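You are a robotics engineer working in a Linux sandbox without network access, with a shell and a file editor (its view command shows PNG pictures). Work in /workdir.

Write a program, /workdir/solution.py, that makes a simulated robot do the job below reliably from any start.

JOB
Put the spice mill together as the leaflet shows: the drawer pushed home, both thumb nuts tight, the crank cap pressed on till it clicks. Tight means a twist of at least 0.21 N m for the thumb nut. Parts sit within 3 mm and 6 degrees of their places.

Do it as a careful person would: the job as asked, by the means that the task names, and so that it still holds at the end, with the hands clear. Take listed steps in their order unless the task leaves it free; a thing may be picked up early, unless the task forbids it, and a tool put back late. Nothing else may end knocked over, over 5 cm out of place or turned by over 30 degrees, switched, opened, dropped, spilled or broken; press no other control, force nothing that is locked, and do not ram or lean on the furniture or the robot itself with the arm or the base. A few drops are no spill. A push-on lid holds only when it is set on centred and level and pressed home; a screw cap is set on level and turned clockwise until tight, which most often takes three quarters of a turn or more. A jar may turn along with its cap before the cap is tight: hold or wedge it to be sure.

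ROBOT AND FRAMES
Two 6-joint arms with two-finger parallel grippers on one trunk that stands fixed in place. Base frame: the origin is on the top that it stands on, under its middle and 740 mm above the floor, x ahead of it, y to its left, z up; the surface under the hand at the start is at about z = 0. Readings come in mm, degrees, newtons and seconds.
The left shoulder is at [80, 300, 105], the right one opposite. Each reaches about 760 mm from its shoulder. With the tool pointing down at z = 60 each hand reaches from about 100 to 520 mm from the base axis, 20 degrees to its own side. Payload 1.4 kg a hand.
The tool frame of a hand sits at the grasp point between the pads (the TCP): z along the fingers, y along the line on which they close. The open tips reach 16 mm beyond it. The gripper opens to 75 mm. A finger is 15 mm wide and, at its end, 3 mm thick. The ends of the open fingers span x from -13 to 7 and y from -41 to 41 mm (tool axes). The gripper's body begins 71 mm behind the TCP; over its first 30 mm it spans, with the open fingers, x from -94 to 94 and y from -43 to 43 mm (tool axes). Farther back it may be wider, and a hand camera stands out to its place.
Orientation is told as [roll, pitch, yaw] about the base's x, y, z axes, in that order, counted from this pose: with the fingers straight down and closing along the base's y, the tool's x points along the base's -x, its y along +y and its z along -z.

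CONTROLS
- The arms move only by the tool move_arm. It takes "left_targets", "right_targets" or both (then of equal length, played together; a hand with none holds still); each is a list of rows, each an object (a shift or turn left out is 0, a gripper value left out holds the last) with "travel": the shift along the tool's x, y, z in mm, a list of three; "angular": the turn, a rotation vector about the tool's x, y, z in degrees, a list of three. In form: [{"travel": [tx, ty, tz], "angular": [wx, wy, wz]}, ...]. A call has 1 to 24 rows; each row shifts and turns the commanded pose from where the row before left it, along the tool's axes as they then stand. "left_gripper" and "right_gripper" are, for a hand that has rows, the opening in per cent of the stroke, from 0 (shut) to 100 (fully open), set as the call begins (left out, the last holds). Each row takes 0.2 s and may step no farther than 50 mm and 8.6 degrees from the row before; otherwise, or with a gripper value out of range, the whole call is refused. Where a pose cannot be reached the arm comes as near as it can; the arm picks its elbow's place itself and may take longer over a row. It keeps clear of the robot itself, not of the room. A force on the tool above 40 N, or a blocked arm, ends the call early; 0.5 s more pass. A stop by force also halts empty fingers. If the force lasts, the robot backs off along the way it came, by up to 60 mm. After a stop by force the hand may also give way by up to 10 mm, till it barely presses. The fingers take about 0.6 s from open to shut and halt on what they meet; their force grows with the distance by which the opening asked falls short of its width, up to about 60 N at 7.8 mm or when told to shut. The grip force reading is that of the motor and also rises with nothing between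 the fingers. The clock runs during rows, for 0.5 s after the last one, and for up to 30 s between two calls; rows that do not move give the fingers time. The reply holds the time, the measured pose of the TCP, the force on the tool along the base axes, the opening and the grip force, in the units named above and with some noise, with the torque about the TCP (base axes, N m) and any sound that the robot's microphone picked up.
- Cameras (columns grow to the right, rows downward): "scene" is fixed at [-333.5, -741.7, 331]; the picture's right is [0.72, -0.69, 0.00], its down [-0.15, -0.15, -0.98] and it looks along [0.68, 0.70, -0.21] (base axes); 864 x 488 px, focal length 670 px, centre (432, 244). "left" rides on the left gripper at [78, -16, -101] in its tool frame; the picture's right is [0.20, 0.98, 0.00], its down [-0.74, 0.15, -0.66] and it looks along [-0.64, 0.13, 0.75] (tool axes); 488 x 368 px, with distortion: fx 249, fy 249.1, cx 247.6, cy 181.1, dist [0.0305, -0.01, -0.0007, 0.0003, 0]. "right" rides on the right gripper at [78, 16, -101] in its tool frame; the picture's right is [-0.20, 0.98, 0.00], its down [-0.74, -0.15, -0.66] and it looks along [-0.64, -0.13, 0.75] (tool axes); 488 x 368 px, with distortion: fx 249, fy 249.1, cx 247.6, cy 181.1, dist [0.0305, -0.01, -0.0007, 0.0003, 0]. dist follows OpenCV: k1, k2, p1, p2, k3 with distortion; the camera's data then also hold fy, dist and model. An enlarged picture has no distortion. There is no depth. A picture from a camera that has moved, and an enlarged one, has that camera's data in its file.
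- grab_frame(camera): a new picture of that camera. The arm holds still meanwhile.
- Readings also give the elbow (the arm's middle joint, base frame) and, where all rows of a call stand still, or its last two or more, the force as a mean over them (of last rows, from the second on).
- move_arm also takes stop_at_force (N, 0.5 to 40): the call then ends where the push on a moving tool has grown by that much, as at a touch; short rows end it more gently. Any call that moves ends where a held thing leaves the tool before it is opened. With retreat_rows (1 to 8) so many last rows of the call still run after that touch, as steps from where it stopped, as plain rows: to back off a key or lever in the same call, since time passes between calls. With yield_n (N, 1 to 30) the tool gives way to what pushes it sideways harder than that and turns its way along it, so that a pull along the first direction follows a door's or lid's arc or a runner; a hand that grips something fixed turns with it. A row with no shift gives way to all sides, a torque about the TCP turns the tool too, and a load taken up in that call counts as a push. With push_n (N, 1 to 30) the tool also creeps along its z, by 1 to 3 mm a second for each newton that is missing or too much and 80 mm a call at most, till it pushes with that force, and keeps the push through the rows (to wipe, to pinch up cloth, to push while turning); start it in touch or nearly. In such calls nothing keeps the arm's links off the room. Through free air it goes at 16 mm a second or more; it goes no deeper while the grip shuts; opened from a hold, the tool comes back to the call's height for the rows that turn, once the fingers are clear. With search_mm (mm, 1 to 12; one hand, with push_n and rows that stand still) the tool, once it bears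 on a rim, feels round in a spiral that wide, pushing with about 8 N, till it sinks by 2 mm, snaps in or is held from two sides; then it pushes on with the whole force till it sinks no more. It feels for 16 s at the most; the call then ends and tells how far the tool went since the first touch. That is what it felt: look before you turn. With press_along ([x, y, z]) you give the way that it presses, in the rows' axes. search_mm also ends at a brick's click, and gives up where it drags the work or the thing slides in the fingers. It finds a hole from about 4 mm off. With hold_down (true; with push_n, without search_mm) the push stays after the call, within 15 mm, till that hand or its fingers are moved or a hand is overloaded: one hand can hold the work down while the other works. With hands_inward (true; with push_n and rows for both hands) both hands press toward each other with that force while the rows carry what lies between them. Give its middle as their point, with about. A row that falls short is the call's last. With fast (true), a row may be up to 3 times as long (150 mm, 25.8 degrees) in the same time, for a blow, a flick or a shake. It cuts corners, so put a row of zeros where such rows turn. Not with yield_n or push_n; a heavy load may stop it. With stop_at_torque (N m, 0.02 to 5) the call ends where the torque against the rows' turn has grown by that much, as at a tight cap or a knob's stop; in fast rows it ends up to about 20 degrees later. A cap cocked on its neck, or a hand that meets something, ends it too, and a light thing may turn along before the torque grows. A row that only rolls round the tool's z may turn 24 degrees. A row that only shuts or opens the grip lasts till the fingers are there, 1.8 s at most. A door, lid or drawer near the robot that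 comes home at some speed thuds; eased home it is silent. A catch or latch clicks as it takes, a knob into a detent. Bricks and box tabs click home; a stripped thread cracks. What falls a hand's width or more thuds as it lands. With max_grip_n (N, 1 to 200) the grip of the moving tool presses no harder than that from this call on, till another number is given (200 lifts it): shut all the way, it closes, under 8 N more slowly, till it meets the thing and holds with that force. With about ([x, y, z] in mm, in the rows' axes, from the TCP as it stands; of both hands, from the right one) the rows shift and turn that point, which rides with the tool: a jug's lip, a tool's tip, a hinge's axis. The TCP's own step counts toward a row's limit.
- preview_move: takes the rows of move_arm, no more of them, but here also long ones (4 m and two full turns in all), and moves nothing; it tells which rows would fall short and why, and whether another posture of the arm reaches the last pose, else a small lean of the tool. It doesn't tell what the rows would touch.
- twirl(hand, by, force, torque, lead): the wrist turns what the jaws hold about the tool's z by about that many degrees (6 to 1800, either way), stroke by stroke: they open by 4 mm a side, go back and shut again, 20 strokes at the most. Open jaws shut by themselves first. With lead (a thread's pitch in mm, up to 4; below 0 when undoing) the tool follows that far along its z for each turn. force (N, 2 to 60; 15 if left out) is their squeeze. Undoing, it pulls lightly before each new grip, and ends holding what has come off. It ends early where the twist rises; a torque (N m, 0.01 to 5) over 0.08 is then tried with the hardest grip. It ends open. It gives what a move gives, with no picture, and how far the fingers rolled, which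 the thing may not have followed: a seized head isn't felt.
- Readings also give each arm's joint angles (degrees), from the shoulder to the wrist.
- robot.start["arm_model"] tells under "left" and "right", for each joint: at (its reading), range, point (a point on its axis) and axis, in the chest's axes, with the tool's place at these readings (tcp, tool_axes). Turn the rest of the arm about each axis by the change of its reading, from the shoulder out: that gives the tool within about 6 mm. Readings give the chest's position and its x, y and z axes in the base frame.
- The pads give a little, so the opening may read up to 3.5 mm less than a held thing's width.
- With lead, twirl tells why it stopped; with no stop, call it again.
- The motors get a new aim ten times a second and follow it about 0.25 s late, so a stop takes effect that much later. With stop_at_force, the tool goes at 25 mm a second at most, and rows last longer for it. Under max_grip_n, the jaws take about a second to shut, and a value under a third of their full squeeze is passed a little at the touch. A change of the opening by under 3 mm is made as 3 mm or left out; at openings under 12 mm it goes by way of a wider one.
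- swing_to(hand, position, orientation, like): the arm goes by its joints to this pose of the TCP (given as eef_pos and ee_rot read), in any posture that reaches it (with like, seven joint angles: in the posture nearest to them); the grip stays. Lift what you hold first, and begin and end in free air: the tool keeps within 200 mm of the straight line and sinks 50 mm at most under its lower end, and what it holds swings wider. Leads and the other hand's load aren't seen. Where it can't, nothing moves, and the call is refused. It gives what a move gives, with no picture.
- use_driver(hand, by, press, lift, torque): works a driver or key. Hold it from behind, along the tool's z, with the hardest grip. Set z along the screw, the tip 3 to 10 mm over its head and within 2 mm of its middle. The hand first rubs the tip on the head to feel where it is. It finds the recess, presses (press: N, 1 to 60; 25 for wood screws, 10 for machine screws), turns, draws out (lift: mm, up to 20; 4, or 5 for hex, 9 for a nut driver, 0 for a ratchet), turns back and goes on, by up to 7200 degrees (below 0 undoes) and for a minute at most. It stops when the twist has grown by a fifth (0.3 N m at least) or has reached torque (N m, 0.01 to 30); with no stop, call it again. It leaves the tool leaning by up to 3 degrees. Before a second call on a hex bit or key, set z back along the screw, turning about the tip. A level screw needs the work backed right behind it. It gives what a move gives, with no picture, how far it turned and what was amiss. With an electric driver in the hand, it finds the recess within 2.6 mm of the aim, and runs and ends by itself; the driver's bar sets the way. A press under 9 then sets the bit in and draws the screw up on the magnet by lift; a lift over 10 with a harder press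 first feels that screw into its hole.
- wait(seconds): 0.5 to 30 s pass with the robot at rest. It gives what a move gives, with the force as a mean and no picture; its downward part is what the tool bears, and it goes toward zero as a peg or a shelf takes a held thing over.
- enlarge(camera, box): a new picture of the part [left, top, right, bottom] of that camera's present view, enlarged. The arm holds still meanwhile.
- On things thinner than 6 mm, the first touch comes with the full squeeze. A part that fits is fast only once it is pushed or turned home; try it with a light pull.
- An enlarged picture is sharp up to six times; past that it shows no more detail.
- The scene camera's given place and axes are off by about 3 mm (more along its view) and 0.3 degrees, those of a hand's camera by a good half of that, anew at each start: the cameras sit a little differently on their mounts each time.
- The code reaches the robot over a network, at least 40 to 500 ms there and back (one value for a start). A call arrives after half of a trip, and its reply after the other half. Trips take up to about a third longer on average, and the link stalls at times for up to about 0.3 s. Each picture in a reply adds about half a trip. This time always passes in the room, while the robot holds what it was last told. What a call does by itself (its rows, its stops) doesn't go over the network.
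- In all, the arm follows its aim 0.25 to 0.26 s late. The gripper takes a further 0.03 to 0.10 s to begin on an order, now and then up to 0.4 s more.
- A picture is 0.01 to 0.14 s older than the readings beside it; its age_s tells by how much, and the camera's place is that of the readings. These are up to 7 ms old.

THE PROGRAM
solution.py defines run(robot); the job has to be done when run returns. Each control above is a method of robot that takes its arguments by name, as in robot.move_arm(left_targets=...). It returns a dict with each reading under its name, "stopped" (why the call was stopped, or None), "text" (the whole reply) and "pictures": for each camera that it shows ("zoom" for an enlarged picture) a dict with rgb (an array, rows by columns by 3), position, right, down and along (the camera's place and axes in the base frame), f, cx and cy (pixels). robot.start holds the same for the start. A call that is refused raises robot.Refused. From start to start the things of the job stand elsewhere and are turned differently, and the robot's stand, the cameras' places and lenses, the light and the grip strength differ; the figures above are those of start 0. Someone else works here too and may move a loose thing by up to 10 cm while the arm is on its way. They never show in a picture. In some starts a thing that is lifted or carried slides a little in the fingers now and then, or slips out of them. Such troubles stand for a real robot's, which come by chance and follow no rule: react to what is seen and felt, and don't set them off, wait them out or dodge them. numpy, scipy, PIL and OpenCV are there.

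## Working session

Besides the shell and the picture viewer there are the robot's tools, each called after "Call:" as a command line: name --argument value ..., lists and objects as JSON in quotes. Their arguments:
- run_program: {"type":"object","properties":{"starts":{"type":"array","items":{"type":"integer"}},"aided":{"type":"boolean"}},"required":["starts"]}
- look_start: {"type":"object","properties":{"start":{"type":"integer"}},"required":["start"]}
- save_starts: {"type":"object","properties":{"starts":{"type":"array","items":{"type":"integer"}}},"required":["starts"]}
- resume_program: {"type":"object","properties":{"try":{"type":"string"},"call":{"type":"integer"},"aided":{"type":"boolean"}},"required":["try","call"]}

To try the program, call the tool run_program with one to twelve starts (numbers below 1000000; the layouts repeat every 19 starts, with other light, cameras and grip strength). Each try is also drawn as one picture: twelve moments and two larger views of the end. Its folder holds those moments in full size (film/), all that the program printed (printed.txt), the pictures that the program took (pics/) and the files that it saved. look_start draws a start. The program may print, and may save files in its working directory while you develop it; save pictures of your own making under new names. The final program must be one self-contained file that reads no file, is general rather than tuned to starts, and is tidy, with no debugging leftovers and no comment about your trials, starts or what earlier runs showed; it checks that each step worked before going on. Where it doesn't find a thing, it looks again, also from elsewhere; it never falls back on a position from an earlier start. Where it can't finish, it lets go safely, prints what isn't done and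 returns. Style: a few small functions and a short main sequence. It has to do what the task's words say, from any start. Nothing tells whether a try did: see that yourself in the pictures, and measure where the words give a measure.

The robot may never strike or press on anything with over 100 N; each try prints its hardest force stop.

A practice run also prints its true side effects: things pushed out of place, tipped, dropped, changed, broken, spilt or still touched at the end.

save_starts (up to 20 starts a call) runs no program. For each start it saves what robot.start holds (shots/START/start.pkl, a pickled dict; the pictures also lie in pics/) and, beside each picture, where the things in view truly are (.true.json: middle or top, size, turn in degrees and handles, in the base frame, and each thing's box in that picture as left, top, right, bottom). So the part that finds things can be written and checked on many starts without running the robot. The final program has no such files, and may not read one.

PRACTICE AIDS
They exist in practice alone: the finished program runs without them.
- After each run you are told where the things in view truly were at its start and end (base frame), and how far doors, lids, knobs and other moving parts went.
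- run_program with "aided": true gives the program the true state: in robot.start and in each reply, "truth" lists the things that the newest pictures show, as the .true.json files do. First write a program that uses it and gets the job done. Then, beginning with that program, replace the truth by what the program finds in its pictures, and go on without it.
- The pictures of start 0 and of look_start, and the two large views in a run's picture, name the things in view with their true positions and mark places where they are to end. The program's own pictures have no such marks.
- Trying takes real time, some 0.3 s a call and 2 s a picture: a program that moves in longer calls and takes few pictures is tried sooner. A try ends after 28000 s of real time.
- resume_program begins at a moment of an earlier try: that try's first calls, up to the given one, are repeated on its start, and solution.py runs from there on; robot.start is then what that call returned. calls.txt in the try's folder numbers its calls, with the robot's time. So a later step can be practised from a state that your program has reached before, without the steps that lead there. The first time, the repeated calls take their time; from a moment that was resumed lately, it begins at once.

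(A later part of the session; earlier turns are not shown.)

```bash
cd /workdir && cat dev/h.py dev/truth.py dev/t5.py dev/t8.py dev/t9.py dev/dbg.py dev/why.py dev/build.py; cat /tmp/p.py; python3 tt.py | head -80
```

```text
"practice harness"
import sys,time,types,pickle,os,glob,json
import numpy as np, cv2
import dbg, truth
class H:
    def __init__(s,G,robot):
        s.G=G; s.L=types.SimpleNamespace(**G); s.robot=dbg.Spy(robot); s.n=0; s.S=dbg.startno(); s.t0=time.time(); s.log=open('notes.txt','w'); s.base=0; s.quiet=()
        G['note']=s.note; A=G['Arm']; play=A.play; jl=open('joints.txt','w')
        def logged(a,path,*x,**k):
            d=np.sign(np.diff([a.joints,*path],axis=0)[-1].round(1)); play(a,path,*x,**k)
            print(s.base+s.robot.calls,a.name[0],a.load and a.load.name,''.join('-0+'[int(v)+1] for v in d),(a.goal-a.joints).round(2),a.reply[a.name+'_force'],a.reply[a.name+'_ft_torque'],file=jl,flush=True)
        A.play=logged
    def note(s,*a,views=None,part=None,fit=None,others=()):
        f=lambda x:(f'{x:.2f}' if isinstance(x,(float,np.floating)) else np.array2string(np.asarray(x,float),precision=1,suppress_small=True,separator=' ').replace('  ',' ') if isinstance(x,(np.ndarray,list,tuple)) else str(x))
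        t=f'{s.base+s.robot.calls} '+' '.join(map(f,a))
        if views is not None:
            L=s.L; b=L.Body(part.shape,fit.motion@part.pose)
            dbg.sheet([dbg.up(v,dbg.overlay(L,v,[b],others=others,col=(0,255,255))) for v in views],len(views),f'fit{s.base+s.robot.calls:04d}_{part.name}.jpg')
        print(t,file=s.log,flush=True)
    def save(s,cell,tag):
        st=dict(calls=s.base+s.robot.calls,mill=cell.mill.pose,boards=[b.pose for b in cell.boards],unseen=cell.unseen.pose,
          parts=[{k:v for k,v in vars(p).items() if k in('pose','placed','seat')} for p in cell.parts],
          arms=[{**{k:v for k,v in vars(a).items() if k not in('robot','load','reply')},'load':cell.parts.index(a.load) if a.load else None} for a in cell.arms])
        pickle.dump(st,open(f'state_{tag}.pkl','wb')); s.note('== saved',tag,f'cpu {time.process_time():.0f} real {time.time()-s.t0:.0f} clock',cell.arms[0].reply.get('clock'))
    def load(s,path):
        st=pickle.load(open(path,'rb')); L=s.L; s.base=st['calls']
        s.robot.start=dict(s.robot.start,pictures={n:a['lens'] for n,a in zip(('left','right'),st['arms'])})
        cell=L.Cell(s.robot); cell.mill.pose=cell.backdrop.pose=st['mill']; cell.unseen.pose=st['unseen']
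        for b,p in zip(cell.boards,st['boards']): b.pose=p
        for p,d in zip(cell.parts,st['parts']): p.pose,p.placed=d['pose'],d['placed']
        for a,d in zip(cell.arms,st['arms']):
            vars(a).update(d); a.load=None if d['load'] is None else cell.parts[d['load']]
        return cell
    def true(s,name):
        return [(np.round(t['centre'],1).tolist(),t['yaw'],t['tilt']) for t in s.robot.truth if name in t['name']]
    def truth_survey(s,cell):
        L=s.L; W=dbg.to_mine(L,cell)
        for arm,sg in zip(cell.arms,(1,-1)):
            for x in (220,450):
                try: cell.look_from(arm,np.array([x,cell.mill.pose[1,3]+sg*300,10.]),(200,380),lambda w:w[:,2]); arm.picture()
                except L.Trouble: pass
            cell.park(arm)
        pickle.dump(s.robot.truth,open(f'/workdir/dev/truth_{s.S%19}.pkl','wb'))
        truth.seed(L,cell,s.robot.truth,W); cell.unseen.pose=None
        s.note('missing',*[p.name for p in cell.parts if p.pose is None],'tilted',*[p.name for p in cell.parts if p.pose is not None and 5<p.t['tilt']<170])
import json,pickle,numpy as np
NAMES={'spice drawer':'drawer','brass bush':'bush','burr shaft':'shaft','ring burr':'burr','copper hopper':'hopper','black pillar':'pillar','bridge bar':'bridge','thumb nut':'nut','white spacer':'spacer','red grind ring':'ring','mill crank':'crank','red crank cap':'cap'}
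def shots(s):
    th={}
    for c in ['scene','left','right']:
        for t in json.load(open(f'/workdir/shots/{s}/pics/000_{c}.true.json'))['things']:
            if 'size' in t: th[(t['name'],tuple(t['centre']))]=t
    return list(th.values())
def pose_of(L,t,shape):
    n=NAMES.get(t['name']); yaw=t['yaw']+{'drawer':90,'burr':90,'bridge':90,'crank':90}.get(n,0)
    R=L.turn(L.Z,yaw)@L.turn(L.X,180 if t['tilt']>170 else 0)
    return L.shift(*t['centre'])@R@L.shift(*-shape.middle)
def seed(L,cell,truth,W=np.eye(4)):
    for t in truth:
        if 'board' in t['name']:
            cell.boards['parts' in t['name']].pose=W@L.shift(*t['centre'][:2])@L.turn(L.Z,t['yaw']+90)
        elif t['name'] in NAMES:
            free=[p for p in cell.parts if p.name==NAMES[t['name']] and p.pose is None]
            if free: free[0].pose=W@pose_of(L,t,free[0].shape); free[0].t=t
def run(robot):
    import sys,traceback; sys.path.insert(0,'/workdir/dev')
    import h
    H=h.H(globals(),robot)
    cell=Cell(H.robot); prepare(cell); H.truth_survey(cell); H.save(cell,'0')
    for i,part in enumerate(cell.parts[:8]):
        try:
            put_on(cell,pick(cell,part))
        except Trouble as e:
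            note('TROUBLE',e); break
        H.save(cell,str(i+1))
def run(robot):
    import sys,traceback; sys.path.insert(0,'/workdir/dev')
    import h
    H=h.H(globals(),robot); cell=H.load('/workdir/runs/023_start3/state_x.pkl')
    part=cell.parts[8]; arm=cell.arms[1]; arm.grip(40,max_grip_n=200); let_go(arm); part.pose=on_way(cell,part,5); cell.park(cell.arms[0])
    best=[]
    for a in cell.arms:
        tools=combine(part.pose,part.spins,part.grasps); w=np.full(len(tools),28.)
        r=rate(a,[(tools,w+14),(shift(z=-5)@tools,w+10),(tools@BACK,w+14)],cell.when_alone(a,part),1.0).reshape(24,-1)
        ok=np.isfinite(r); runs=np.cumprod([np.roll(ok,n,0) for n in range(24)],0).sum(0)
        score=runs+part.merits/2; k,g=np.unravel_index(score.argmax(),score.shape)
        note(a.name,runs[k,g],k,g,tools.reshape(24,-1,4,4)[k,g][:3,2],part.merits[g],runs.max()); best.append((score.max(),a,k,g,runs[k,g]))
    _,arm,k,g,n=max(best,key=lambda b:b[0]); span=(n-1)*15; spin=part.spins[k]; cell.park(cell.other(arm))
    take(cell,arm,part,part.pose@spin@part.grasps[g],28)
    part.pose=part.pose@spin; arm.in_hand=inverse(arm.tool)@part.pose; P=part.pose
    T=lambda z,a=0:shift(z=z)@P@turn(Z,-a)@inverse(arm.in_hand)
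    rel=lambda:untwist(inverse(P)@arm.tool@arm.in_hand)
    def tell(tag,look=False):
        if look: arm.picture()
        note(tag,rel(),arm.reply[arm.name+'_force'],arm.reply[arm.name+'_ft_torque'][2]*100,str(H.true('nut')+H.true('mill body')) if look else '',arm.gap,arm.reply[arm.name+'_finger_force'],arm.reply['text'].split('chest axes')[-1][55:])
    z=0
    for k in range(24):
        arm.grip(18)
        try: arm.line(*[T(z,a) for a in range(0,span+1,15)],step=24,stop_at_torque=0.25); tell('turned')
        except Trouble as e:
            tell('stopped',True)
            if rel()[5]<-8 or k>15: break
            arm.line(T(z,0),opening=37); continue
        z-=span/360
        arm.line(*[T(z,a) for a in range(span,-1,-15)],step=24,opening=37)
    H.save(cell,'y')
    a0=-rel()[5]
    arm.line(*[T(z,a) for a in np.linspace(a0,0,8)],step=24,opening=37); arm.grip(18); tell('again')
    for a in range(2,60,2):
        arm.line(T(z,a)); tell(f'a{a}',a%10==0)
        if arm.reply[arm.name+'_ft_torque'][2]>1.3: break
    let_go(arm); arm.picture()
def run(robot):
    import sys,traceback; sys.path.insert(0,'/workdir/dev')
    import h
    H=h.H(globals(),robot); cell=H.load('/workdir/runs/027_start3/state_y.pkl')
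    part=cell.parts[8]; arm=cell.arms[0]; P=on_way(cell,part,5)@part.spins[1]; span=105
    arm.in_hand=inverse(part.grasps[32])
    T=lambda z,a=0:shift(z=z)@P@turn(Z,-a)@inverse(arm.in_hand)
    rel=lambda:untwist(inverse(P)@arm.tool@arm.in_hand)
    def tell(tag):
        arm.picture(part.middle,60)
        note(tag,rel()[[0,1,2,5]],arm.reply[arm.name+'_force'],arm.reply[arm.name+'_ft_torque'][2]*100,[t[1] for t in H.true('nut')+H.true('mill body') if t[0][2]>50],arm.gap,arm.reply['text'].split('chest axes')[-1][55:])
    z=-2.5
    arm.line(T(z,span),opening=40); arm.reach(T(z,span)); tell('start')
    for k in range(2):
        arm.grip(18); arm.line(*[T(z,a) for a in range(span,-1,-15)],step=24); tell('loosened')
        if k==0: arm.line(*[T(z,a) for a in range(0,span+1,15)],step=24,opening=40)
    for k in range(4):
        for a in range(15,span+1,15): arm.line(T(z,a),step=9); tell(f'a{a}')
        arm.grip(40); arm.line(*[T(z,a) for a in range(span,-1,-15)],step=24); arm.reach(T(z,0)); arm.grip(18); tell('again')
    let_go(arm); arm.picture()
import numpy as np, cv2, pickle, time
from view import *
np.set_printoptions(precision=2,suppress=True,linewidth=170)
def overlay(L,view,bodies,scale=1,others=(),col=(255,0,255),im=None):
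    if im is None:
        im=bright(view.rgb); im=cv2.resize(im,None,fx=scale,fy=scale,interpolation=cv2.INTER_CUBIC)
    for b in bodies:
        i=view.edges(b.shape,b.pose,[o for o in list(bodies)+list(others) if o is not b])
        if len(i):
            for u in (view.project(L.apply(b.pose,b.shape.points[i]))+.5)*scale-.5: 
                x,y=int(round(u[0])),int(round(u[1]))
                if 0<=x<im.shape[1] and 0<=y<im.shape[0]: im[y,x]=col
    return im
def up(view,im):
    return np.ascontiguousarray(im[::-1,::-1]) if view.pose[2,1]>0 else im
def label(im,t):
    im=np.ascontiguousarray(im); cv2.putText(im,t,(3,im.shape[0]-6),0,.45,(255,255,0),1); return im
MILLXY={s:((337.5 if s<2 else 387.5),y) for s,y in enumerate([10,110,110,-40,10,110,10,10,-190,-190,-190,60,60,-90,-40,110,110,10,110])}
def startno():
    import os
    return int(os.getcwd().split('start')[-1].split('_')[0])
class Spy:
    "forwards calls, keeps the newest truth"
    def __init__(s,robot): s.r=robot; s.start=robot.start; s.Refused=robot.Refused; s.truth=[]; s.calls=0; s.texts=open('texts.txt','w'); s.take(robot.start)
    def take(s,rep):
        new=[t for t in rep.get('truth',[]) if 'size' in t]
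        for t in new:
            same=[o for o in s.truth if o['name']==t['name']]
            two=t['name'] in('thumb nut','black pillar')
            if same and (not two or len(same)==2 or min(np.linalg.norm(np.subtract(o['centre'],t['centre'])) for o in same)<5):
                s.truth.remove(min(same,key=lambda o:np.linalg.norm(np.subtract(o['centre'],t['centre']))))
            s.truth.append(t)
    def __getattr__(s,n):
        f=getattr(s.r,n)
        def g(**k):
            r=f(**k); s.calls+=1; s.take(r); s.texts.write(f'{s.calls} {n} '+str({a:b for a,b in k.items() if 'targets' not in a})+' '+r['text'].replace('\n',' | ')+'\n'); s.texts.flush(); return r
        return g
def to_mine(L,cell):
    x,y=MILLXY[startno()%19]
    return cell.mill.pose@L.inverse(L.shift(x,y))
import sys,time,pickle; sys.path.insert(0,'/workdir/dev')
from lib import *; import lib as L, truth, dbg
np.set_printoptions(linewidth=200)
def offline(S,state=None):
    class R: start=pickle.load(open(f'/workdir/shots/{S%19}/start.pkl','rb'))
    cell=Cell(R); cell.unseen.pose=None
    if state is None:
        cell.mill.pose=cell.backdrop.pose=shift(*dbg.MILLXY[S%19]); truth.seed(L,cell,truth.shots(S%19))
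        for a in cell.arms: a.aim=a.goal=a.motors=a.rest; a.gap=0
    else:
        st=pickle.load(open(state,'rb')); cell.mill.pose=cell.backdrop.pose=st['mill']
        for b,p in zip(cell.boards,st['boards']): b.pose=p
        for p,d in zip(cell.parts,st['parts']): p.pose,p.placed=d['pose'],d['placed']
        for a,d in zip(cell.arms,st['arms']): vars(a).update(d); a.load=None if d['load'] is None else cell.parts[d['load']]
    return cell
def nm(b):
    if b is None: return 'self'
    return getattr(b,'name',None) or ([k for k,v in vars(L).items() if v is b.shape]+['otherarm'])[0]
def explain(arm,st,bodies):
    alive=np.all([leeway(arm.solve(t))>2 for t,_ in st],0); print(' ',arm.name,'ik',[int((leeway(arm.solve(t))>2).sum()) for t,_ in st],alive.sum(),'of',len(alive))
    for k,(t,g) in enumerate(st):
        bad={}
        for b in [None]+bodies:
            r=clearance(arm,arm.solve(t[alive]),g[alive],[b] if b else [])
            if (r<=0).sum()>bad.get('self',0): bad[nm(b)]=int((r<=0).sum())
        alive[alive]=clearance(arm,arm.solve(t[alive]),g[alive],bodies)>0
        print('    ',k,bad,alive.sum())
    return alive
def why_place(cell,arm,p,sel=slice(None),drop=0):
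    way=[combine(pose,p.spins,p.grasps[sel]) for pose in way_in(cell,p,drop)]; w=np.tile(p.widths[sel],len(p.spins))
    return explain(arm,[(way[-1],opened(w)-4),*((t,w) for t in way),(way[-1]@BACK,opened(w)-4)],cell.when_alone(arm,p))
def why_pick(cell,arm,p,sel=slice(None)):
    t=combine(p.pose,p.spins,p.grasps[sel]); w=np.tile(p.widths[sel],len(p.spins))
    return explain(arm,[(t,opened(w)+2),(t,w+4),(t@shift(z=-20),opened(w)+4),(t@BACK,opened(w)+10)],cell.when_alone(arm))
import glob,sys
src=''.join(open(f).read() for f in sorted(glob.glob('/workdir/src/*.py')))
open('/workdir/dev/lib.py','w').write(src)
if len(sys.argv)>1:
    extra='' if sys.argv[1]=='final' else '\n\n'+open(sys.argv[1]).read()
    open('/workdir/solution.py','w').write(src+extra)
print(src.count('\n'),'lines')
import sys; sys.path.insert(0,'/workdir/dev')
from why import *
names=sys.argv[1].split(',')
for s in map(int,sys.argv[2:]):
    cell=offline(s); print('start',s,dbg.MILLXY[s])
    for p in cell.parts:
        t0=time.process_time(); txt=''
        if p.name in names:
          for arm in cell.arms:
            known=p.pose is not None and not 5<p.t['tilt']<170
            pk=rate_picks(cell,arm,p,LIFT)[0] if known else np.full(len(p.grasps),-np.inf)
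            pl,_,dr=rate_placings(cell,arm,p,p.grasps,p.widths)
            tot=pk+pl; g=tot.argmax(); G=p.grasps[g]
            txt+=f' | {arm.name[0]} {np.isfinite(pk).sum() if known else -1} {np.isfinite(pl).sum()} {np.isfinite(tot).sum()}'
            if np.isfinite(tot[g]): txt+=f' [{pk[g]:.1f} {pl[g]:.1f} w{p.widths[g]} {angle_between(G[:3,2],-UP):.0f}{"dn" if G[2,0]<0 else "up"} drop {dr[g]}]'
            if p.name=='drawer':
                P=p.pose; p.pose=on_way(cell,p,48); txt+=f' push {rate_picks(cell,arm,p,shift([25,50]))[0].max():.1f}'; p.pose=P
          print(f' {p.name} {time.process_time()-t0:.1f}s',txt)
        p.pose=cell.mill.pose@p.seat
10 scene {'name': 'checked tea towel', 'centre': [662.0, 207.0, 19.0], 'corners': [[582.0, 331.0, 8.0], [662.0, 78.0, 2.0], [715.0, 81.0, 3.0], [678.0, 349.0, 13.0]], 'top_z': 59.0, 'own_corners': [[662.0, 78.0, 2.0], [709.0, 163.0, 1.0], [575.0, 317.0, 10.0], [642.0, 244.0, 37.0]], 'lies_open': 0.21, 'box': [402, 161, 455, 189]}
10 left {'name': 'checked tea towel', 'centre': [662.0, 207.0, 19.0], 'corners': [[582.0, 331.0, 8.0], [662.0, 78.0, 2.0], [715.0, 81.0, 3.0], [678.0, 349.0, 13.0]], 'top_z': 59.0, 'own_corners': [[662.0, 78.0, 2.0], [709.0, 163.0, 1.0], [575.0, 317.0, 10.0], [642.0, 244.0, 37.0]], 'lies_open': 0.21, 'box': [31, 233, 252, 294]}
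10 right {'name': 'checked tea towel', 'centre': [662.0, 207.0, 19.0], 'corners': [[582.0, 331.0, 8.0], [662.0, 78.0, 2.0], [715.0, 81.0, 3.0], [678.0, 349.0, 13.0]], 'top_z': 59.0, 'own_corners': [[662.0, 78.0, 2.0], [709.0, 163.0, 1.0], [575.0, 317.0, 10.0], [642.0, 244.0, 37.0]], 'lies_open': 0.21}
13 scene {'name': 'checked tea towel', 'centre': [662.0, 307.0, 19.0], 'corners': [[582.0, 431.0, 8.0], [662.0, 178.0, 2.0], [715.0, 181.0, 3.0], [678.0, 449.0, 13.0]], 'top_z': 59.0, 'own_corners': [[662.0, 178.0, 2.0], [709.0, 263.0, 1.0], [575.0, 417.0, 10.0], [642.0, 344.0, 37.0]], 'lies_open': 0.21, 'box': [146, 279, 246, 331]}
13 left {'name': 'checked tea towel', 'centre': [662.0, 307.0, 19.0], 'corners': [[582.0, 431.0, 8.0], [662.0, 178.0, 2.0], [715.0, 181.0, 3.0], [678.0, 449.0, 13.0]], 'top_z': 59.0, 'own_corners': [[662.0, 178.0, 2.0], [709.0, 263.0, 1.0], [575.0, 417.0, 10.0], [642.0, 344.0, 37.0]], 'lies_open': 0.21, 'box': [153, 219, 304, 290]}
13 right {'name': 'checked tea towel', 'centre': [662.0, 307.0, 19.0], 'corners': [[582.0, 431.0, 8.0], [662.0, 178.0, 2.0], [715.0, 181.0, 3.0], [678.0, 449.0, 13.0]], 'top_z': 59.0, 'own_corners': [[662.0, 178.0, 2.0], [709.0, 263.0, 1.0], [575.0, 417.0, 10.0], [642.0, 344.0, 37.0]], 'lies_open': 0.21}
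black pillar 0:402,-370,48 y-89; 0:402,-310,48 y-89; 1:423,-270,48 y-90; 1:423,-210,48 y-90; 2:470,-186,48 y-89; 2:471,-246,48 y-89; 3:465,-434,48 y-90; 3:465,-374,48 y-90; 4:473,-370,48 y-90; 4:473,-310,48 y-90; 5:473,-270,48 y-90; 5:473,-210,48 y-90; 6:466,-303,48 y-88; 6:468,-363,48 y-88; 7:481,-369,48 y-90; 7:481,-309,48 y-90; 8:473,-570,48 y-90; 8:473,-510,48 y-90; 9:473,-570,48 y-90; 9:473,-510,48 y-90; 10:472,-587,48 y-91; 10:473,-527,48 y-91; 11:473,-320,48 y-90; 11:473,-260,48 y-90; 12:478,-240,48 y-87; 12:481,-300,48 y-87; 13:480,-494,48 y-91; 13:481,-434,48 y-91; 14:466,-424,48 y-92; 14:468,-364,48 y-92; 15:473,-270,48 y-90; 15:473,-210,48 y-90; 16:475,-216,48 y-86; 16:480,-276,48 y-86; 17:473,-370,48 y-90; 17:473,-310,48 y-90; 18:473,-270,48 y-90; 18:473,-210,48 y-90
brass bush 0:233,240,22 y-90; 1:227,275,11 y174 T90; 3:244,164,21 y32; 4:209,224,9 y-64; 5:229,304,21 y-174; 6:239,227,21 y-87; 7:206,259,9 y141; 8:210,-37,9 y72 T180; 9:250,-14,21 y149; 10:291,11,21 y8; 11:197,317,9 y-126; 12:218,328,9 y-143; 13:185,105,9 y81; 15:246,278,11 y-178 T90; 17:205,239,9 y84; 18:199,323,9 y73
bridge bar 0:201,-263,24 y-89; 1:223,-160,24 y-90; 2:269,-139,24 y-89; 3:265,-325,24 y-90; 4:273,-260,24 y-90; 6:264,-261,24 y-88; 7:281,-259,24 y-90; 8:273,-460,24 y-90; 9:273,-460,24 y-90; 10:274,-473,24 y-91; 11:273,-210,24 y-90; 12:275,-199,24 y-87; 13:281,-381,24 y-91; 14:270,-306,24 y-92; 15:273,-160,24 y-90; 16:273,-179,24 y-86; 17:273,-260,24 y-90; 18:273,-160,24 y-90
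burr shaft 0:426,266,78 y-151; 1:409,386,78 y-149; 2:374,403,78 y-46; 3:504,207,78 y145; 4:499,265,78 y-157; 5:434,283,66 y95; 6:504,197,78 y128; 7:477,199,78 y-149; 8:507,0,78 y-19; 9:473,-1,78 y-140; 10:491,78,78 y-19; 11:507,201,16 y-156 T102; 12:402,254,78 y39; 13:434,98,78 y-137; 14:426,198,78 y-76; 15:507,353,78 y-162; 16:493,310,78 y137; 17:359,125,42 y-177 T56; 18:386,291,66 y-157
copper hopper 0:312,236,36 y-38; 1:323,350,36 y-90; 2:403,278,33 y9 T27; 3:358,142,36 y109; 4:493,197,36 y156; 5:373,350,36 y-90; 6:375,175,32 y115 T23; 7:405,211,36 y-174; 8:377,167,36 y94; 9:389,3,36 y82; 10:423,26,36 y115; 11:373,300,36 y-90; 12:418,361,36 y126; 14:347,142,32 y-116 T24; 15:418,272,32 y-20 T22; 16:362,300,36 y-75; 17:484,196,36 y153; 18:464,532,36 y45
cream burr board 0:323,310,14 y-90; 1:323,410,14 y-90; 2:373,410,14 y-90; 3:368,251,14 y-87; 4:372,311,14 y-92; 5:373,410,14 y-90; 6:373,310,14 y-90; 7:370,316,14 y-93; 8:373,110,14 y-90; 9:377,105,14 y-89; 10:373,110,14 y-90; 11:373,360,14 y-90; 12:379,361,14 y-92; 13:373,210,14 y-90; 14:377,276,14 y-90; 15:381,409,14 y-92; 16:373,410,14 y-90; 17:378,307,14 y-92; 18:383,416,14 y-91
cream parts board 0:301,-291,13 y-89; 1:323,-190,13 y-90; 2:370,-167,13 y-89; 3:365,-355,13 y-90; 4:373,-290,13 y-90; 5:373,-190,13 y-90; 6:365,-287,13 y-88; 7:381,-289,13 y-90; 8:373,-490,13 y-90; 9:373,-490,13 y-90; 10:374,-505,13 y-91; 11:373,-240,13 y-90; 12:377,-224,13 y-87; 13:381,-412,13 y-91; 14:369,-340,13 y-92; 15:373,-190,13 y-90; 16:374,-202,13 y-86; 17:373,-290,13 y-90; 18:373,-190,13 y-90
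mill crank 0:336,-251,41 y-89; 1:358,-150,41 y-90; 2:404,-127,41 y-89; 3:400,-314,41 y-90; 4:408,-250,41 y-90; 5:408,-150,41 y-90; 6:398,-246,41 y-88; 7:416,-249,41 y-90; 8:408,-450,41 y-90; 9:408,-450,41 y-90; 10:409,-466,41 y-91; 11:408,-200,41 y-90; 12:410,-183,41 y-87; 13:417,-373,41 y-91; 14:405,-302,41 y-92; 15:408,-150,41 y-90; 16:407,-160,41 y-86; 17:408,-250,41 y-90; 18:408,-150,41 y-90
red crank cap 0:377,-223,21 y-68; 1:312,-100,21 y148; 2:386,-203,21 y-121; 3:308,-456,21 y112; 4:341,-172,21 y-168; 5:368,-106,21 y84; 6:355,-306,21 y75; 7:393,-111,10 y162 T87; 8:508,-562,21 y-64; 9:506,-545,21 y-72; 10:451,-468,21 y13; 11:508,-174,21 y162; 12:467,-135,21 y-163; 13:362,-276,10 y-178 T87; 14:490,-257,21 y100; 15:443,-213,21 y-91; 16:515,-282,21 y-126; 17:371,-248,21 y175; 18:335,-182,21 y34
red grind ring 0:179,-377,17 y-174; 1:117,-178,5 y123; 2:220,-182,14 y155 T39; 3:216,-303,15 y-52 T43; 4:196,-417,5 y-156; 5:175,-165,5 y48; 6:172,-241,5 y170; 7:232,-301,14 y-24 T42; 8:166,-594,5 y-82; 9:207,-639,5 y-2; 10:182,-580,5 y169; 11:175,-237,5 y143; 12:231,-296,14 y-133 T40; 13:166,-467,5 y37; 14:168,-406,5 y165; 15:194,-119,5 y145; 16:180,-142,5 y117; 17:168,-425,5 y132; 18:170,-112,5 y-175
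ring burr 0:422,388,31 y-109; 1:396,544,29 y68 T10; 2:409,537,30 y130 T12; 3:454,339,31 y116; 4:480,366,31 y-146; 5:507,445,31 y-115; 6:495,405,31 y59; 7:443,416,31 y100; 8:483,241,28 y-158 T18; 9:467,151,31 y-89; 10:443,162,31 y-7; 11:491,432,31 y73; 12:495,491,28 y18 T18; 13:499,225,31 y95; 14:454,366,31 y-85; 15:510,442,31 y10; 16:424,519,31 y-55; 17:460,290,31 y160; 18:488,427,31 y24
spice drawer 0:300,372,35 y169; 1:283,467,35 y-16; 2:259,404,35 y86; 3:311,249,35 y-173; 4:243,359,35 y-159; 5:328,474,35 y111; 6:332,373,35 y144; 7:264,361,35 y63; 8:257,170,35 y-79; 9:319,158,35 y57; 10:250,108,35 y16; 11:327,431,35 y142; 12:319,426,35 y172; 13:346,276,35 y24; 14:293,292,35 y-112; 15:349,449,35 y-117; 16:242,411,35 y22; 17:315,380,35 y-119; 18:314,477,35 y-91
thumb nut 0:305,-379,19 y-165; 0:314,-173,19 y163; 1:358,-61,13 y-162 T55; 1:364,-247,19 y87; 2:343,-205,19 y77; 2:407,-262,19 y121; 3:447,-298,19 y-18; 3:479,-247,19 y161; 4:427,-325,19 y-168; 4:495,-419,13 y-170 T50; 5:461,-148,19 y-137; 5:467,-87,19 y-99; 6:408,-385,19 y72; 6:503,-170,19 y83; 7:365,-221,19 y157; 7:498,-420,10 y-9 T29; 8:339,-501,19 y138; 8:350,-409,19 y67; 9:353,-566,19 y172; 9:462,-359,10 y-102 T31; 10:382,-589,19 y-24; 11:307,-121,19 y165; 11:477,-88,7 y110 T180; 12:318,-358,10 y-21 T29; 12:348,-302,19 y-2; 13:337,-419,19 y155; 13:340,-497,19 y25; 14:436,-225,19 y-60; 14:481,-327,19 y107; 15:318,-189,19 y64; 16:352,-89,19 y50; 16:426,-84,19 y-173; 17:340,-176,19 y-158; 17:452,-182,19 y-19; 18:409,-298,19 y82
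white spacer 0:362,-148,9 y-163 T90; 1:349,-288,19 y172; 2:478,-283,19 y52; 3:365,-446,19 y159; 4:326,-274,19 y159; 5:511,-261,19 y-178; 6:323,-383,19 y-21; 7:444,-352,19 y-127; 8:420,-580,19 y27; 9:512,-648,7 y-104 T180; 11:505,-243,19 y64; 12:471,-172,19 y-118; 13:400,-488,19 y-96; 14:365,-386,19 y132; 15:330,-304,19 y75; 16:342,-149,19 y-67; 17:418,-341,19 y-173; 18:536,-68,7 y-88 T180
mill body 2:371,110,87 y-90; 5:371,110,87 y-90; 10:370,-190,87 y-90; 14:371,-40,87 y-90; 15:371,110,87 y-90; 16:371,110,87 y-90; 18:371,110,87 y-90
dict_keys(['stopped', 'text', 'clock', 'left_eef_pos', 'left_ee_rot', 'left_force', 'left_ft_torque', 'left_finger_gap', 'left_finger_force', 'left_joint angles', 'left_elbow', 'right_eef_pos', 'right_ee_rot', 'right_force', 'right_ft_torque', 'right_finger_gap', 'right_finger_force', 'right_joint angles', 'right_elbow', 'chest position', 'chest axes', 'pictures', 'arm_model'])
{'left': {'at': [0.55, 3.76, 0.0, 101.51, 74.83, 89.78, 0.63], 'range': [[-148.0, 173.0], [-88.0, 118.0], [0.0, 0.0], [2.0, 175.0], [-88.0, 88.0], [2.0, 178.0], [-118.0, 118.0]], 'point': [[60.0, 300.0, -40.9], [80.0, 299.8, 0.0], [80.0, 299.8, 0.0], [97.3, 299.6, 263.5], [349.5, 297.2, 256.8], [388.8, 296.9, 182.7], [349.3, 297.1, 147.5]], 'axis': [[0.0, 0.0, -1.0], [0.0096, 1.0, 0.0], [0.0, 0.0, 0.0], [0.0096, 1.0, 0.0], [0.0096, 1.0, 0.0], [1.0, -0.0096, -0.002], [0.002, 0.0039, 1.0]], 'slides': [False, False, False, False, False, False, False], 'tcp': [305.0, 296.5, 16.6], 'tool_axes': [[-1.0, -0.0014, 0.002], [-0.0014, 1.0, -0.0039], [-0.002, -0.0039, -1.0]]}, 'right': {'at': [0.46, 25.5, 0.0, 73.66, 81.79, 89.63, 0.55], 'range': [[-148.0, 173.0], [-88.0, 118.0], [0.0, 0.0], [2.0, 175.0], [-88.0, 88.0], [2.0, 178.0], [-118.0, 118.0]], 'point': [[60.0, -300.0, -40.9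], [80.0, -299.8, 0.0], [80.0, -299.8, 0.0], [193.6, -298.9, 238.3], [445.1, -296.9, 258.6], [483.3, -296.6, 183.9], [443.3, -296.7, 149.3]], 'axis': [[0.0, 0.0, 1.0], [-0.008, 1.0, 0.0], [0.0, 0.0, 0.0], [-0.008, 1.0, 0.0], [-0.008, 1.0, 0.0], [-0.9998, -0.008, 0.0165], [-0.0166, 0.0064, -0.9998]], 'slides': [False, False, False, False, False, False, False], 'tcp': [397.1, -295.8, 19.0], 'tool_axes': [[-0.9999, 0.0017, 0.0166], [0.0018, 1.0, 0.0063], [-0.0166, 0.0064, -0.9998]]}}
clock: 0.0
left_eef_pos: [305.0, 296.6, 121.3]
left_ee_rot: [-0.2, 0.1, 0.1]
left_force: [-0.7, 0.2, -0.7]
left_ft_torque: [-0.01, 0.01, -0.01]
left_finger_gap: 75.1
left_finger_force: 0.0
left_joint angles: [0.5, 3.8, 0.0, 101.5, 74.8, 89.8, 0.6]
left_elbow: [97.1, 300.0, 367.9]
right_eef_pos: [397.2, -295.9, 123.8]
right_ee_rot: [0.4, 1.0, -0.1]
right_force: [-0.2, 0.6, 0.1]
right_ft_torque: [0.01, 0.0, 0.02]
right_finger_gap: 75.1
right_finger_force: 0.0
right_joint angles: [0.5, 25.5, 0.0, 73.7, 81.8, 89.6, 0.6]
right_elbow: [194.0, -299.0, 343.0]
chest position: [-0.2, -0.1, 105.0]
chest axes: [[1.0, 0.0, 0.0], [0.0, 1.0, 0.0], [0.0, 0.0, 1.0]]
```

View /workdir/start0/pics/000_scene.png

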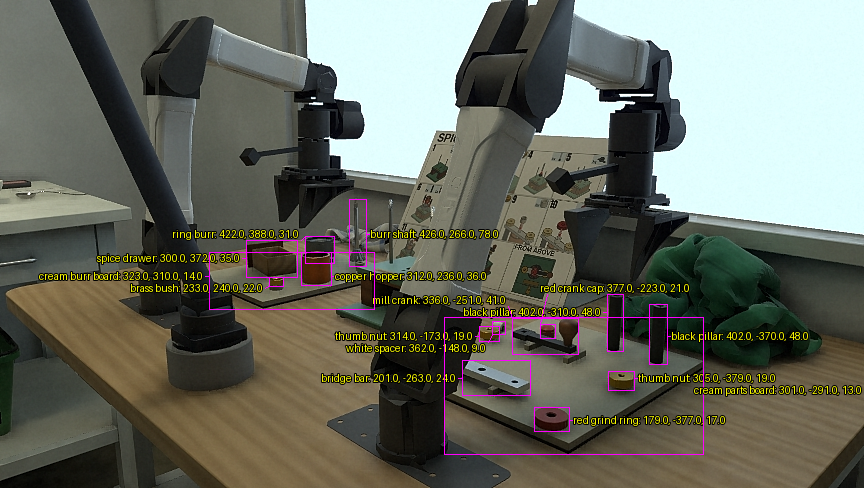

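```bash
cd /workdir && ls runs | tr '\n' ' '; ls runs/022_start3 | head -100 | tr '\n' ' '; echo; cat runs/022_start3/notes.txt | cut -c1-150 | head -170
```

```text
002_start3 003_start0 004_start14 004_start3 005_start11 005_start8 006_start3 007_start14 008_start14 009_start15 009_start8 010_start11 010_start13 010_start15 010_start8 011_start11 011_start12 011_start15 011_start9 012_start15 012_start4 013_start14 014_start4 014_start5 015_start4 015_start5 016_start0 016_start4 017_start4 017_start5 018_start0 018_start4 019_start3 019_start4 020_start17 020_start4 021_start17 021_start4 022_start3 022_start4 023_start3 024_start3 025_start3 026_start3 027_start3 028_start3 calls.txt film film.png fit0059_drawer.jpg fit0061_drawer.jpg fit0068_drawer.jpg fit0076_drawer.jpg fit0084_drawer.jpg fit0089_bush.jpg fit0091_bush.jpg fit0097_bush.jpg fit0104_bush.jpg fit0115_bush.jpg fit0120_shaft.jpg fit0122_shaft.jpg fit0127_shaft.jpg fit0133_bush.jpg fit0133_shaft.jpg fit0143_shaft.jpg fit0149_burr.jpg fit0151_burr.jpg fit0155_burr.jpg fit0161_burr.jpg fit0174_burr.jpg fit0178_hopper.jpg fit0180_hopper.jpg fit0187_hopper.jpg fit0193_burr.jpg fit0193_hopper.jpg fit0202_hopper.jpg fit0206_pillar.jpg fit0208_pillar.jpg fit0215_pillar.jpg fit0221_pillar.jpg fit0230_pillar.jpg fit0236_pillar.jpg fit0238_pillar.jpg fit0245_pillar.jpg fit0250_pillar.jpg fit0260_pillar.jpg fit0264_bridge.jpg fit0266_bridge.jpg fit0272_bridge.jpg fit0277_bridge.jpg fit0277_shaft.jpg fit0286_bridge.jpg fit0296_bridge.jpg notes.txt pics printed.txt solution.py state_0.pkl state_1.pkl state_2.pkl state_3.pkl state_4.pkl state_5.pkl state_6.pkl state_7.pkl state_8.pkl texts.txt 
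56 missing tilted ring
56 == saved 0 cpu 14 real 117 clock 121.20
56 pick drawer left 19.50 [ 0. -0.5 -0.9] -0.50
59 slid [-1. -0. -0.3]
59 fit drawer 0.64 [-0.4 0.2 0.3 -0.4 0.1 -0.3]
61 slid [ 0.4 0.1 -0.1]
61 fit drawer 0.57 [-0.3 -0.2 0.2 -0.2 0.1 -0.1]
65 at grasp [ 0.9 -0.2 0.1 -0.1 0. -0.1] [-16.  -0.  43.6]
66 gripped 16.80 17.40 48.00 [ 0.7 -0.3 0.2 -0.  0. -0.2]
68 slid [ 0.1 -0.1 0.4]
68 fit drawer 0.65 [-0.3 0.7 0.  0.2 0.1 0.2]
68 weight drawer 0.51 [-0.2 0.1 -0.5 -0.2 -0.  0. ]
68 place 7.15 0
76 mill 0.32 [-2.2 -0.5 -0.  0. -0. -0.7]
76 anchor 0.51 [ 0. -0. -0.1 0.  0. -0. ]
76 anchor 0.30 [-1.1 -0.2 0.4 -0. -0. -0. ]
76 fit drawer 0.55 [-1.2 0.2 0.7 -0.1 -0.2 0.1]
76 miss [-6.8 1.6 0.4] [0. 0.] [ 0.2 -0.3 0.6]
78 lined [-3.6 -0.2 0.2]
79 hop 0 87 [4. 1. 0.1] [-1.6 2.1 -1.5]
80 seated [-0.7 0.9 -0.5 0.5 0. -0.1] [-1.5 2.1 -0.3]
84 mill 0.37 [-0.2 0.4 -0.  0.  0. -1.3]
84 anchor 0.52 [ 0.4 0.1 -0.2 -0.  0.  0. ]
84 anchor 0.29 [-0.2 -0.1 -0.3 -0.  0. -0. ]
84 fit drawer 0.48 [-2.2 0.2 1.1 -0.2 -0.4 0. ]
84 result [-1.8 -1.1 0.9 -0.2 -0.4 1.3]
84 == saved 1 cpu 18 real 187 clock 188.80
84 pick bush left 15.96 [ 0.2 -0.7 -0.7] -0.74
89 slid [-0.9 -0.3 -0. ]
89 fit bush 0.62 [-0.4 1.2 0.3 0.  0.1 0. ]
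91 slid [ 0. -0.  0.1]
91 fit bush 0.60 [-0.2 0.2 0.1 -0.2 -0.1 0. ]
94 at grasp [-0.8 0.1 -0.3 -0.1 -0.2 0. ] [13.4 0. 22.2]
95 gripped 22.00 24.00 46.60 [-0.8 0.2 -0.5 -0.2 -0.2 -0.1]
97 slid [-0.1 -0.1 0. ]
97 fit bush 0.60 [-0.3 0.7 0.1 0.1 -0.1 0. ]
97 weight bush 0.45 [-0.2 -0.1 -0. -0.2 0.1 0.2]
97 place 5.71 0
104 mill 0.50 [ 0.3 0.7 -0. -0.  0.  1.8]
104 anchor 0.70 [ 1.2 0.8 -0.9 -0.1 0.1 0. ]
104 anchor 0.64 [ 0.4 0.3 -0.1 0.  0.1 0. ]
104 fit bush 0.49 [-0.6 -0.7 0.7 0.3 -0.2 0. ]
104 miss [-1.2 -1.9 7.4] [0. 0.] [-0.2 -0. -1.8]
108 lined [-1.2 -1.  2.9]
109 hop 0 8 [-0.2 -0.8 -1.8] [ 0.5 -0.5 0.6]
110 hop 1 8 [-0.1 -0.5 -3.4] [ 0.5 -0.9 0.1]
111 seated [-0.4 0.2 -0.3 -0.2 0.3 -0. ] [-1.  1.2 0.4]
115 mill 0.44 [ 0.8 1.  0. -0.  0. -0.1]
115 anchor 0.73 [ 0.5 -0. -0.1 -0.1 0.1 0.1]
115 anchor 0.59 [-0.7 -0.6 -0.7 0.  0.2 0. ]
115 fit bush 0.64 [0.3 0.6 0. 0.1 0.1 0. ]
115 result [-0.3 0.6 0.  0. -0.1 0.1]
115 == saved 2 cpu 27 real 265 clock 251.00
115 pick shaft left 19.69 [ 0.8 -0.1 -0.6] -0.81
120 slid [-0. -0.1 -0.9]
120 fit shaft 0.51 [-0.8 0.3 0.4 -0.3 0.  0. ]
122 slid [ 0. -0.1 -0.4]
122 fit shaft 0.51 [-0.2 0.5 0.1 -0.7 0.1 -0. ]
124 at grasp [-0.2 0.8 -0.1 -0.1 0. -0.1] [41.3 0. 37.2]
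125 gripped 7.00 8.00 54.80 [-0.1 0.2 -0.1 -0.3 0. -0. ]
127 slid [ 0. -0.4 -0.3]
127 fit shaft 0.55 [-0.2 0.2 0. -0. -0.5 0. ]
127 weight shaft 1.34 [-0.1 0.1 -0.4 -0.3 0.  0. ]
127 place 6.75 0
133 mill 0.43 [ 0.4 -0.7 -0. -0.  0.  0.2]
133 anchor 0.65 [-0.1 -0. -0.8 -0.1 0.  0. ]
133 anchor 0.63 [ 0.1 -0.1 -0.5 0.1 0. -0. ]
133 fit shaft 0.52 [ 0.2 -0.2 0.8 0.1 -0.2 -0. ]
133 fit bush 0.63 [-0.  0.  0.1 0. -0.1 0. ]
133 miss [-0.6 1.6 7.5] [-0.5 -0.4] [-0.3 -0. -0.3]
137 lined [-0.2 0.8 1.7]
138 hop 0 14 [ 0.8 0. -2.7] [ 0.2 -0.6 0.9]
139 seated [-0.7 0.6 0.5 -0.1 0.1 -0. ] [-0.1 0.3 0.6]
143 mill 0.44 [ 0. -0.2 0.  0. -0. -0.1]
143 anchor 0.66 [ 0.7 0.2 0. -0.1 -0.  0. ]
143 anchor 0.64 [-0. -0.2 -1. -0.  0.1 0. ]
143 fit shaft 0.58 [-0.5 -1.2 0.1 -0.3 -0.1 -0. ]
143 result [-0.7 1.2 0.1 0.2 0.3 0.1]
143 == saved 3 cpu 31 real 326 clock 302.10
143 pick burr left 14.63 [ 0.7 -0.5 -0.6] -0.81
149 slid [ 0.4 1.4 -2. ]
149 fit burr 0.61 [ 1. -0.6 -0.4 0.5 0.7 -0.3]
151 slid [0.4 0.6 1.5]
151 fit burr 0.61 [-0.7 -0.1 -0.4 -0.5 -0.3 0.1]
152 at grasp [ 0.4 -0.6 0.7 0.1 0.1 0. ] [22.9 0. 23.8]
153 gripped 57.40 58.00 53.20 [ 0.3 -0.3 0.5 0.1 0.  0. ]
155 slid [ 0. 0. -0.]
155 fit burr 0.66 [-0.7 0.6 0.4 -0.5 -0.5 -1. ]
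155 weight burr 3.62 [ 0.2 0.2 -0.4 0.1 0. -0. ]
155 place 0.06 24
158 hop 0 127 [-1.1 -3.1 -3.3] [ 1.2 -2. -1.7]
161 mill 0.52 [ 0.8 0.3 -0.  0.  0.  0.1]
161 anchor 0.53 [ 0.2 0.2 -0.3 -0. -0.  0. ]
161 anchor 0.66 [-0.1 -0.1 -0.5 -0.  0.1 -0. ]
161 fit burr 0.52 [-1.  0.  0.2 0.7 0.  0.6]
161 miss [-1.9 -2.4 8.8] [0. 0.] [-0.5 0.  0.2]
165 lined [-0.6 -1.3 3.6]
166 hop 0 103 [ 0. -2.5 -0.4] [ 0.8 -1.6 0.5]
167 hop 1 103 [-0.7 -2.6 -0.9] [ 1. -0.1 0.3]
168 hop 2 103 [ 0.8 -1.9 0.6] [ 0.7 -0.5 -1.7]
169 hop 3 103 [-0.6 -2. -2.9] [ 1.6 -0.9 -1.1]
170 seated [-6.1 9.7 87.9 7.1 4.6 -0.5] [-7.8 12.5 12.4]
174 mill 0.58 [ 2. -0.6 0. -0. -0. -1. ]
174 anchor 0.47 [-0.2 0.2 -0.5 -0. -0. -0. ]
174 anchor 0.73 [-0.1 -0.2 0.3 -0.1 -0. -0. ]
174 fit burr 0.41 [ 1. -1.1 0.5 -0.1 0.2 0.7]
174 result [ 1.  0.6 0.5 0.1 -0.2 1.7]
174 == saved 4 cpu 35 real 401 clock 360.50
174 pick hopper left 20.41 [ 0.7 -0.4 -0.7] -0.74
178 slid [-0.3 -1.2 0.5]
178 fit hopper 0.68 [ 0.2 -0.1 -0.4 0.6 1.1 -0. ]
180 slid [ 0.3 1. -0.4]
180 fit hopper 0.68 [-0.3 -0.1 0.2 0.  0.3 -0. ]
184 at grasp [ 2.3 -0.1 0.1 -0.  0.2 -0. ] [28.2 -0. 33.1]
185 gripped 49.60 50.60 51.00 [ 1.8 0.1 0.1 -0.  0.2 0. ]
187 slid [-0.2 -0.3 -0.2]
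187 fit hopper 0.71 [ 0.1 0.2 0.2 -0.  0. -0.7]
187 weight hopper 1.39 [-0.  0. -0.1 -0.3 0.1 0. ]
187 place 6.69 0
190 hop 0 95 [-1.1 -0.9 -7.2] [ 2.7 -2.1 0.6]
193 mill 0.44 [-0.4 1.2 -0. -0. -0. -1.3]
193 anchor 0.31 [ 0.2 0.2 -0.1 -0.  0. -0. ]
193 anchor 0.52 [ 0.1 -0. -0.1 0. -0.1 -0. ]
193 fit hopper 0.48 [-0.3 1.2 0.6 -1.4 0.8 -0.1]
193 fit burr 0.49 [ 0.1 0.  0.  0. -0.1 -0.1]
193 miss [-0.6 -1.7 5. ] [-0.9 -0.4] [0.2 1.5 1.2]
196 lined [0.2 0.4 1.7]
197 hop 0 6 [-0.2 0.4 -4.6] [ 0.4 -0.7 -0.1]
198 seated [-0.9 0.3 -0.  0. -0. -0.1] [-0.1 -0.3 1.6]
202 mill 0.39 [ 0.6 0.4 -0.  0. -0.  1.4]
202 anchor 0.36 [ 0.  0.1 -0.3 -0. -0. -0. ]
202 anchor 0.45 [ 0.3 -0. -0.1 0.1 -0. -0. ]
202 fit hopper 0.43 [-0.4 0.6 0.5 0.2 0.3 0. ]
202 result [-0.3 1.1 0.5 0.4 0. -1.4]
202 == saved 5 cpu 41 real 464 clock 409.00
202 pick pillar right 19.60 [ 0.9 -0.3 -0.4] -0.91
206 slid [-0. -0.2 1.1]
206 fit pillar 0.67 [-0.3 0.2 -0.2 -0.3 0.1 0. ]
208 slid [0. 0. 0.]
208 fit pillar 0.00 [0. 0. 0. 0. 0. 0.]
212 at grasp [ 2.6 -0.4 -0.6 -0.  0.4 -0. ] [51.8 -0. 29.4]
213 gripped 14.50 16.00 47.20 [ 2.6 -0.9 -0.7 0.  0.4 -0. ]
215 slid [ 0.2 0.5 -0.4]
215 fit pillar 0.64 [-1.2 0.6 0.4 -0.5 -0.9 0. ]
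215 weight pillar 0.05 [-0.2 0.1 -0.7 0.5 0.  0. ]
215 place 6.03 0
221 mill 0.50 [-1.4 0.4 -0.  0.  0. -0. ]
221 anchor 0.49 [ 0. -0.  0.1 0.  0.  0. ]
221 anchor 0.55 [ 0.3 0.1 0.7 -0. -0.  0. ]
221 fit pillar 0.70 [-0.6 0.3 -0.8 0.2 0.8 -0. ]
221 miss [0.8 1. 3.1] [0. 0.] [-0.8 -0.1 -0.1]
224 lined [-0.1 0.8 1.2]
225 hop 0 95 [ 1.3 -0.4 -3.3] [0.5 2.2 0.6]
226 seated [ 0.2 -0.2 -0.9 0.3 0.2 0.1] [-1.3 0.3 2. ]
230 mill 0.45 [ 0.4 0.4 0. -0.  0.  0. ]
230 anchor 0.44 [-0.  0.1 0.  0.  0. -0. ]
230 anchor 0.48 [ 0.3 -0.3 0.2 0.1 0. -0. ]
230 fit pillar 0.65 [ 0.5 0.1 0.3 -0.3 -0.1 -0. ]
230 result [ 0.5 0.3 0.3 0.1 -0.3 -0.1]
230 == saved 6 cpu 44 real 531 clock 447.00
230 pick pillar right 20.69 [ 0.8 -0.2 -0.6] -0.81
236 slid [ 0. 0. -0.]
236 fit pillar 0.69 [-1.5 0.8 0.1 -0.2 0.2 0. ]
238 slid [ 0. 0. -0.]
238 fit pillar 0.70 [-0.2 0.  0.2 -0.2 0.  0. ]
242 at grasp [ 1.1 -0.8 -0.1 0.2 0.2 0.1] [27.3 0. 27. ]
243 gripped 14.50 16.00 52.10 [ 1. -1. -0.1 0.1 0.1 0. ]
245 slid [0.3 0.6 0.6]
245 fit pillar 0.70 [-0.1 0.3 -0. -0.6 -0.1 0.1]
245 weight pillar 0.16 [ 0.1 0. -0.6 0.3 0.2 0. ]
```

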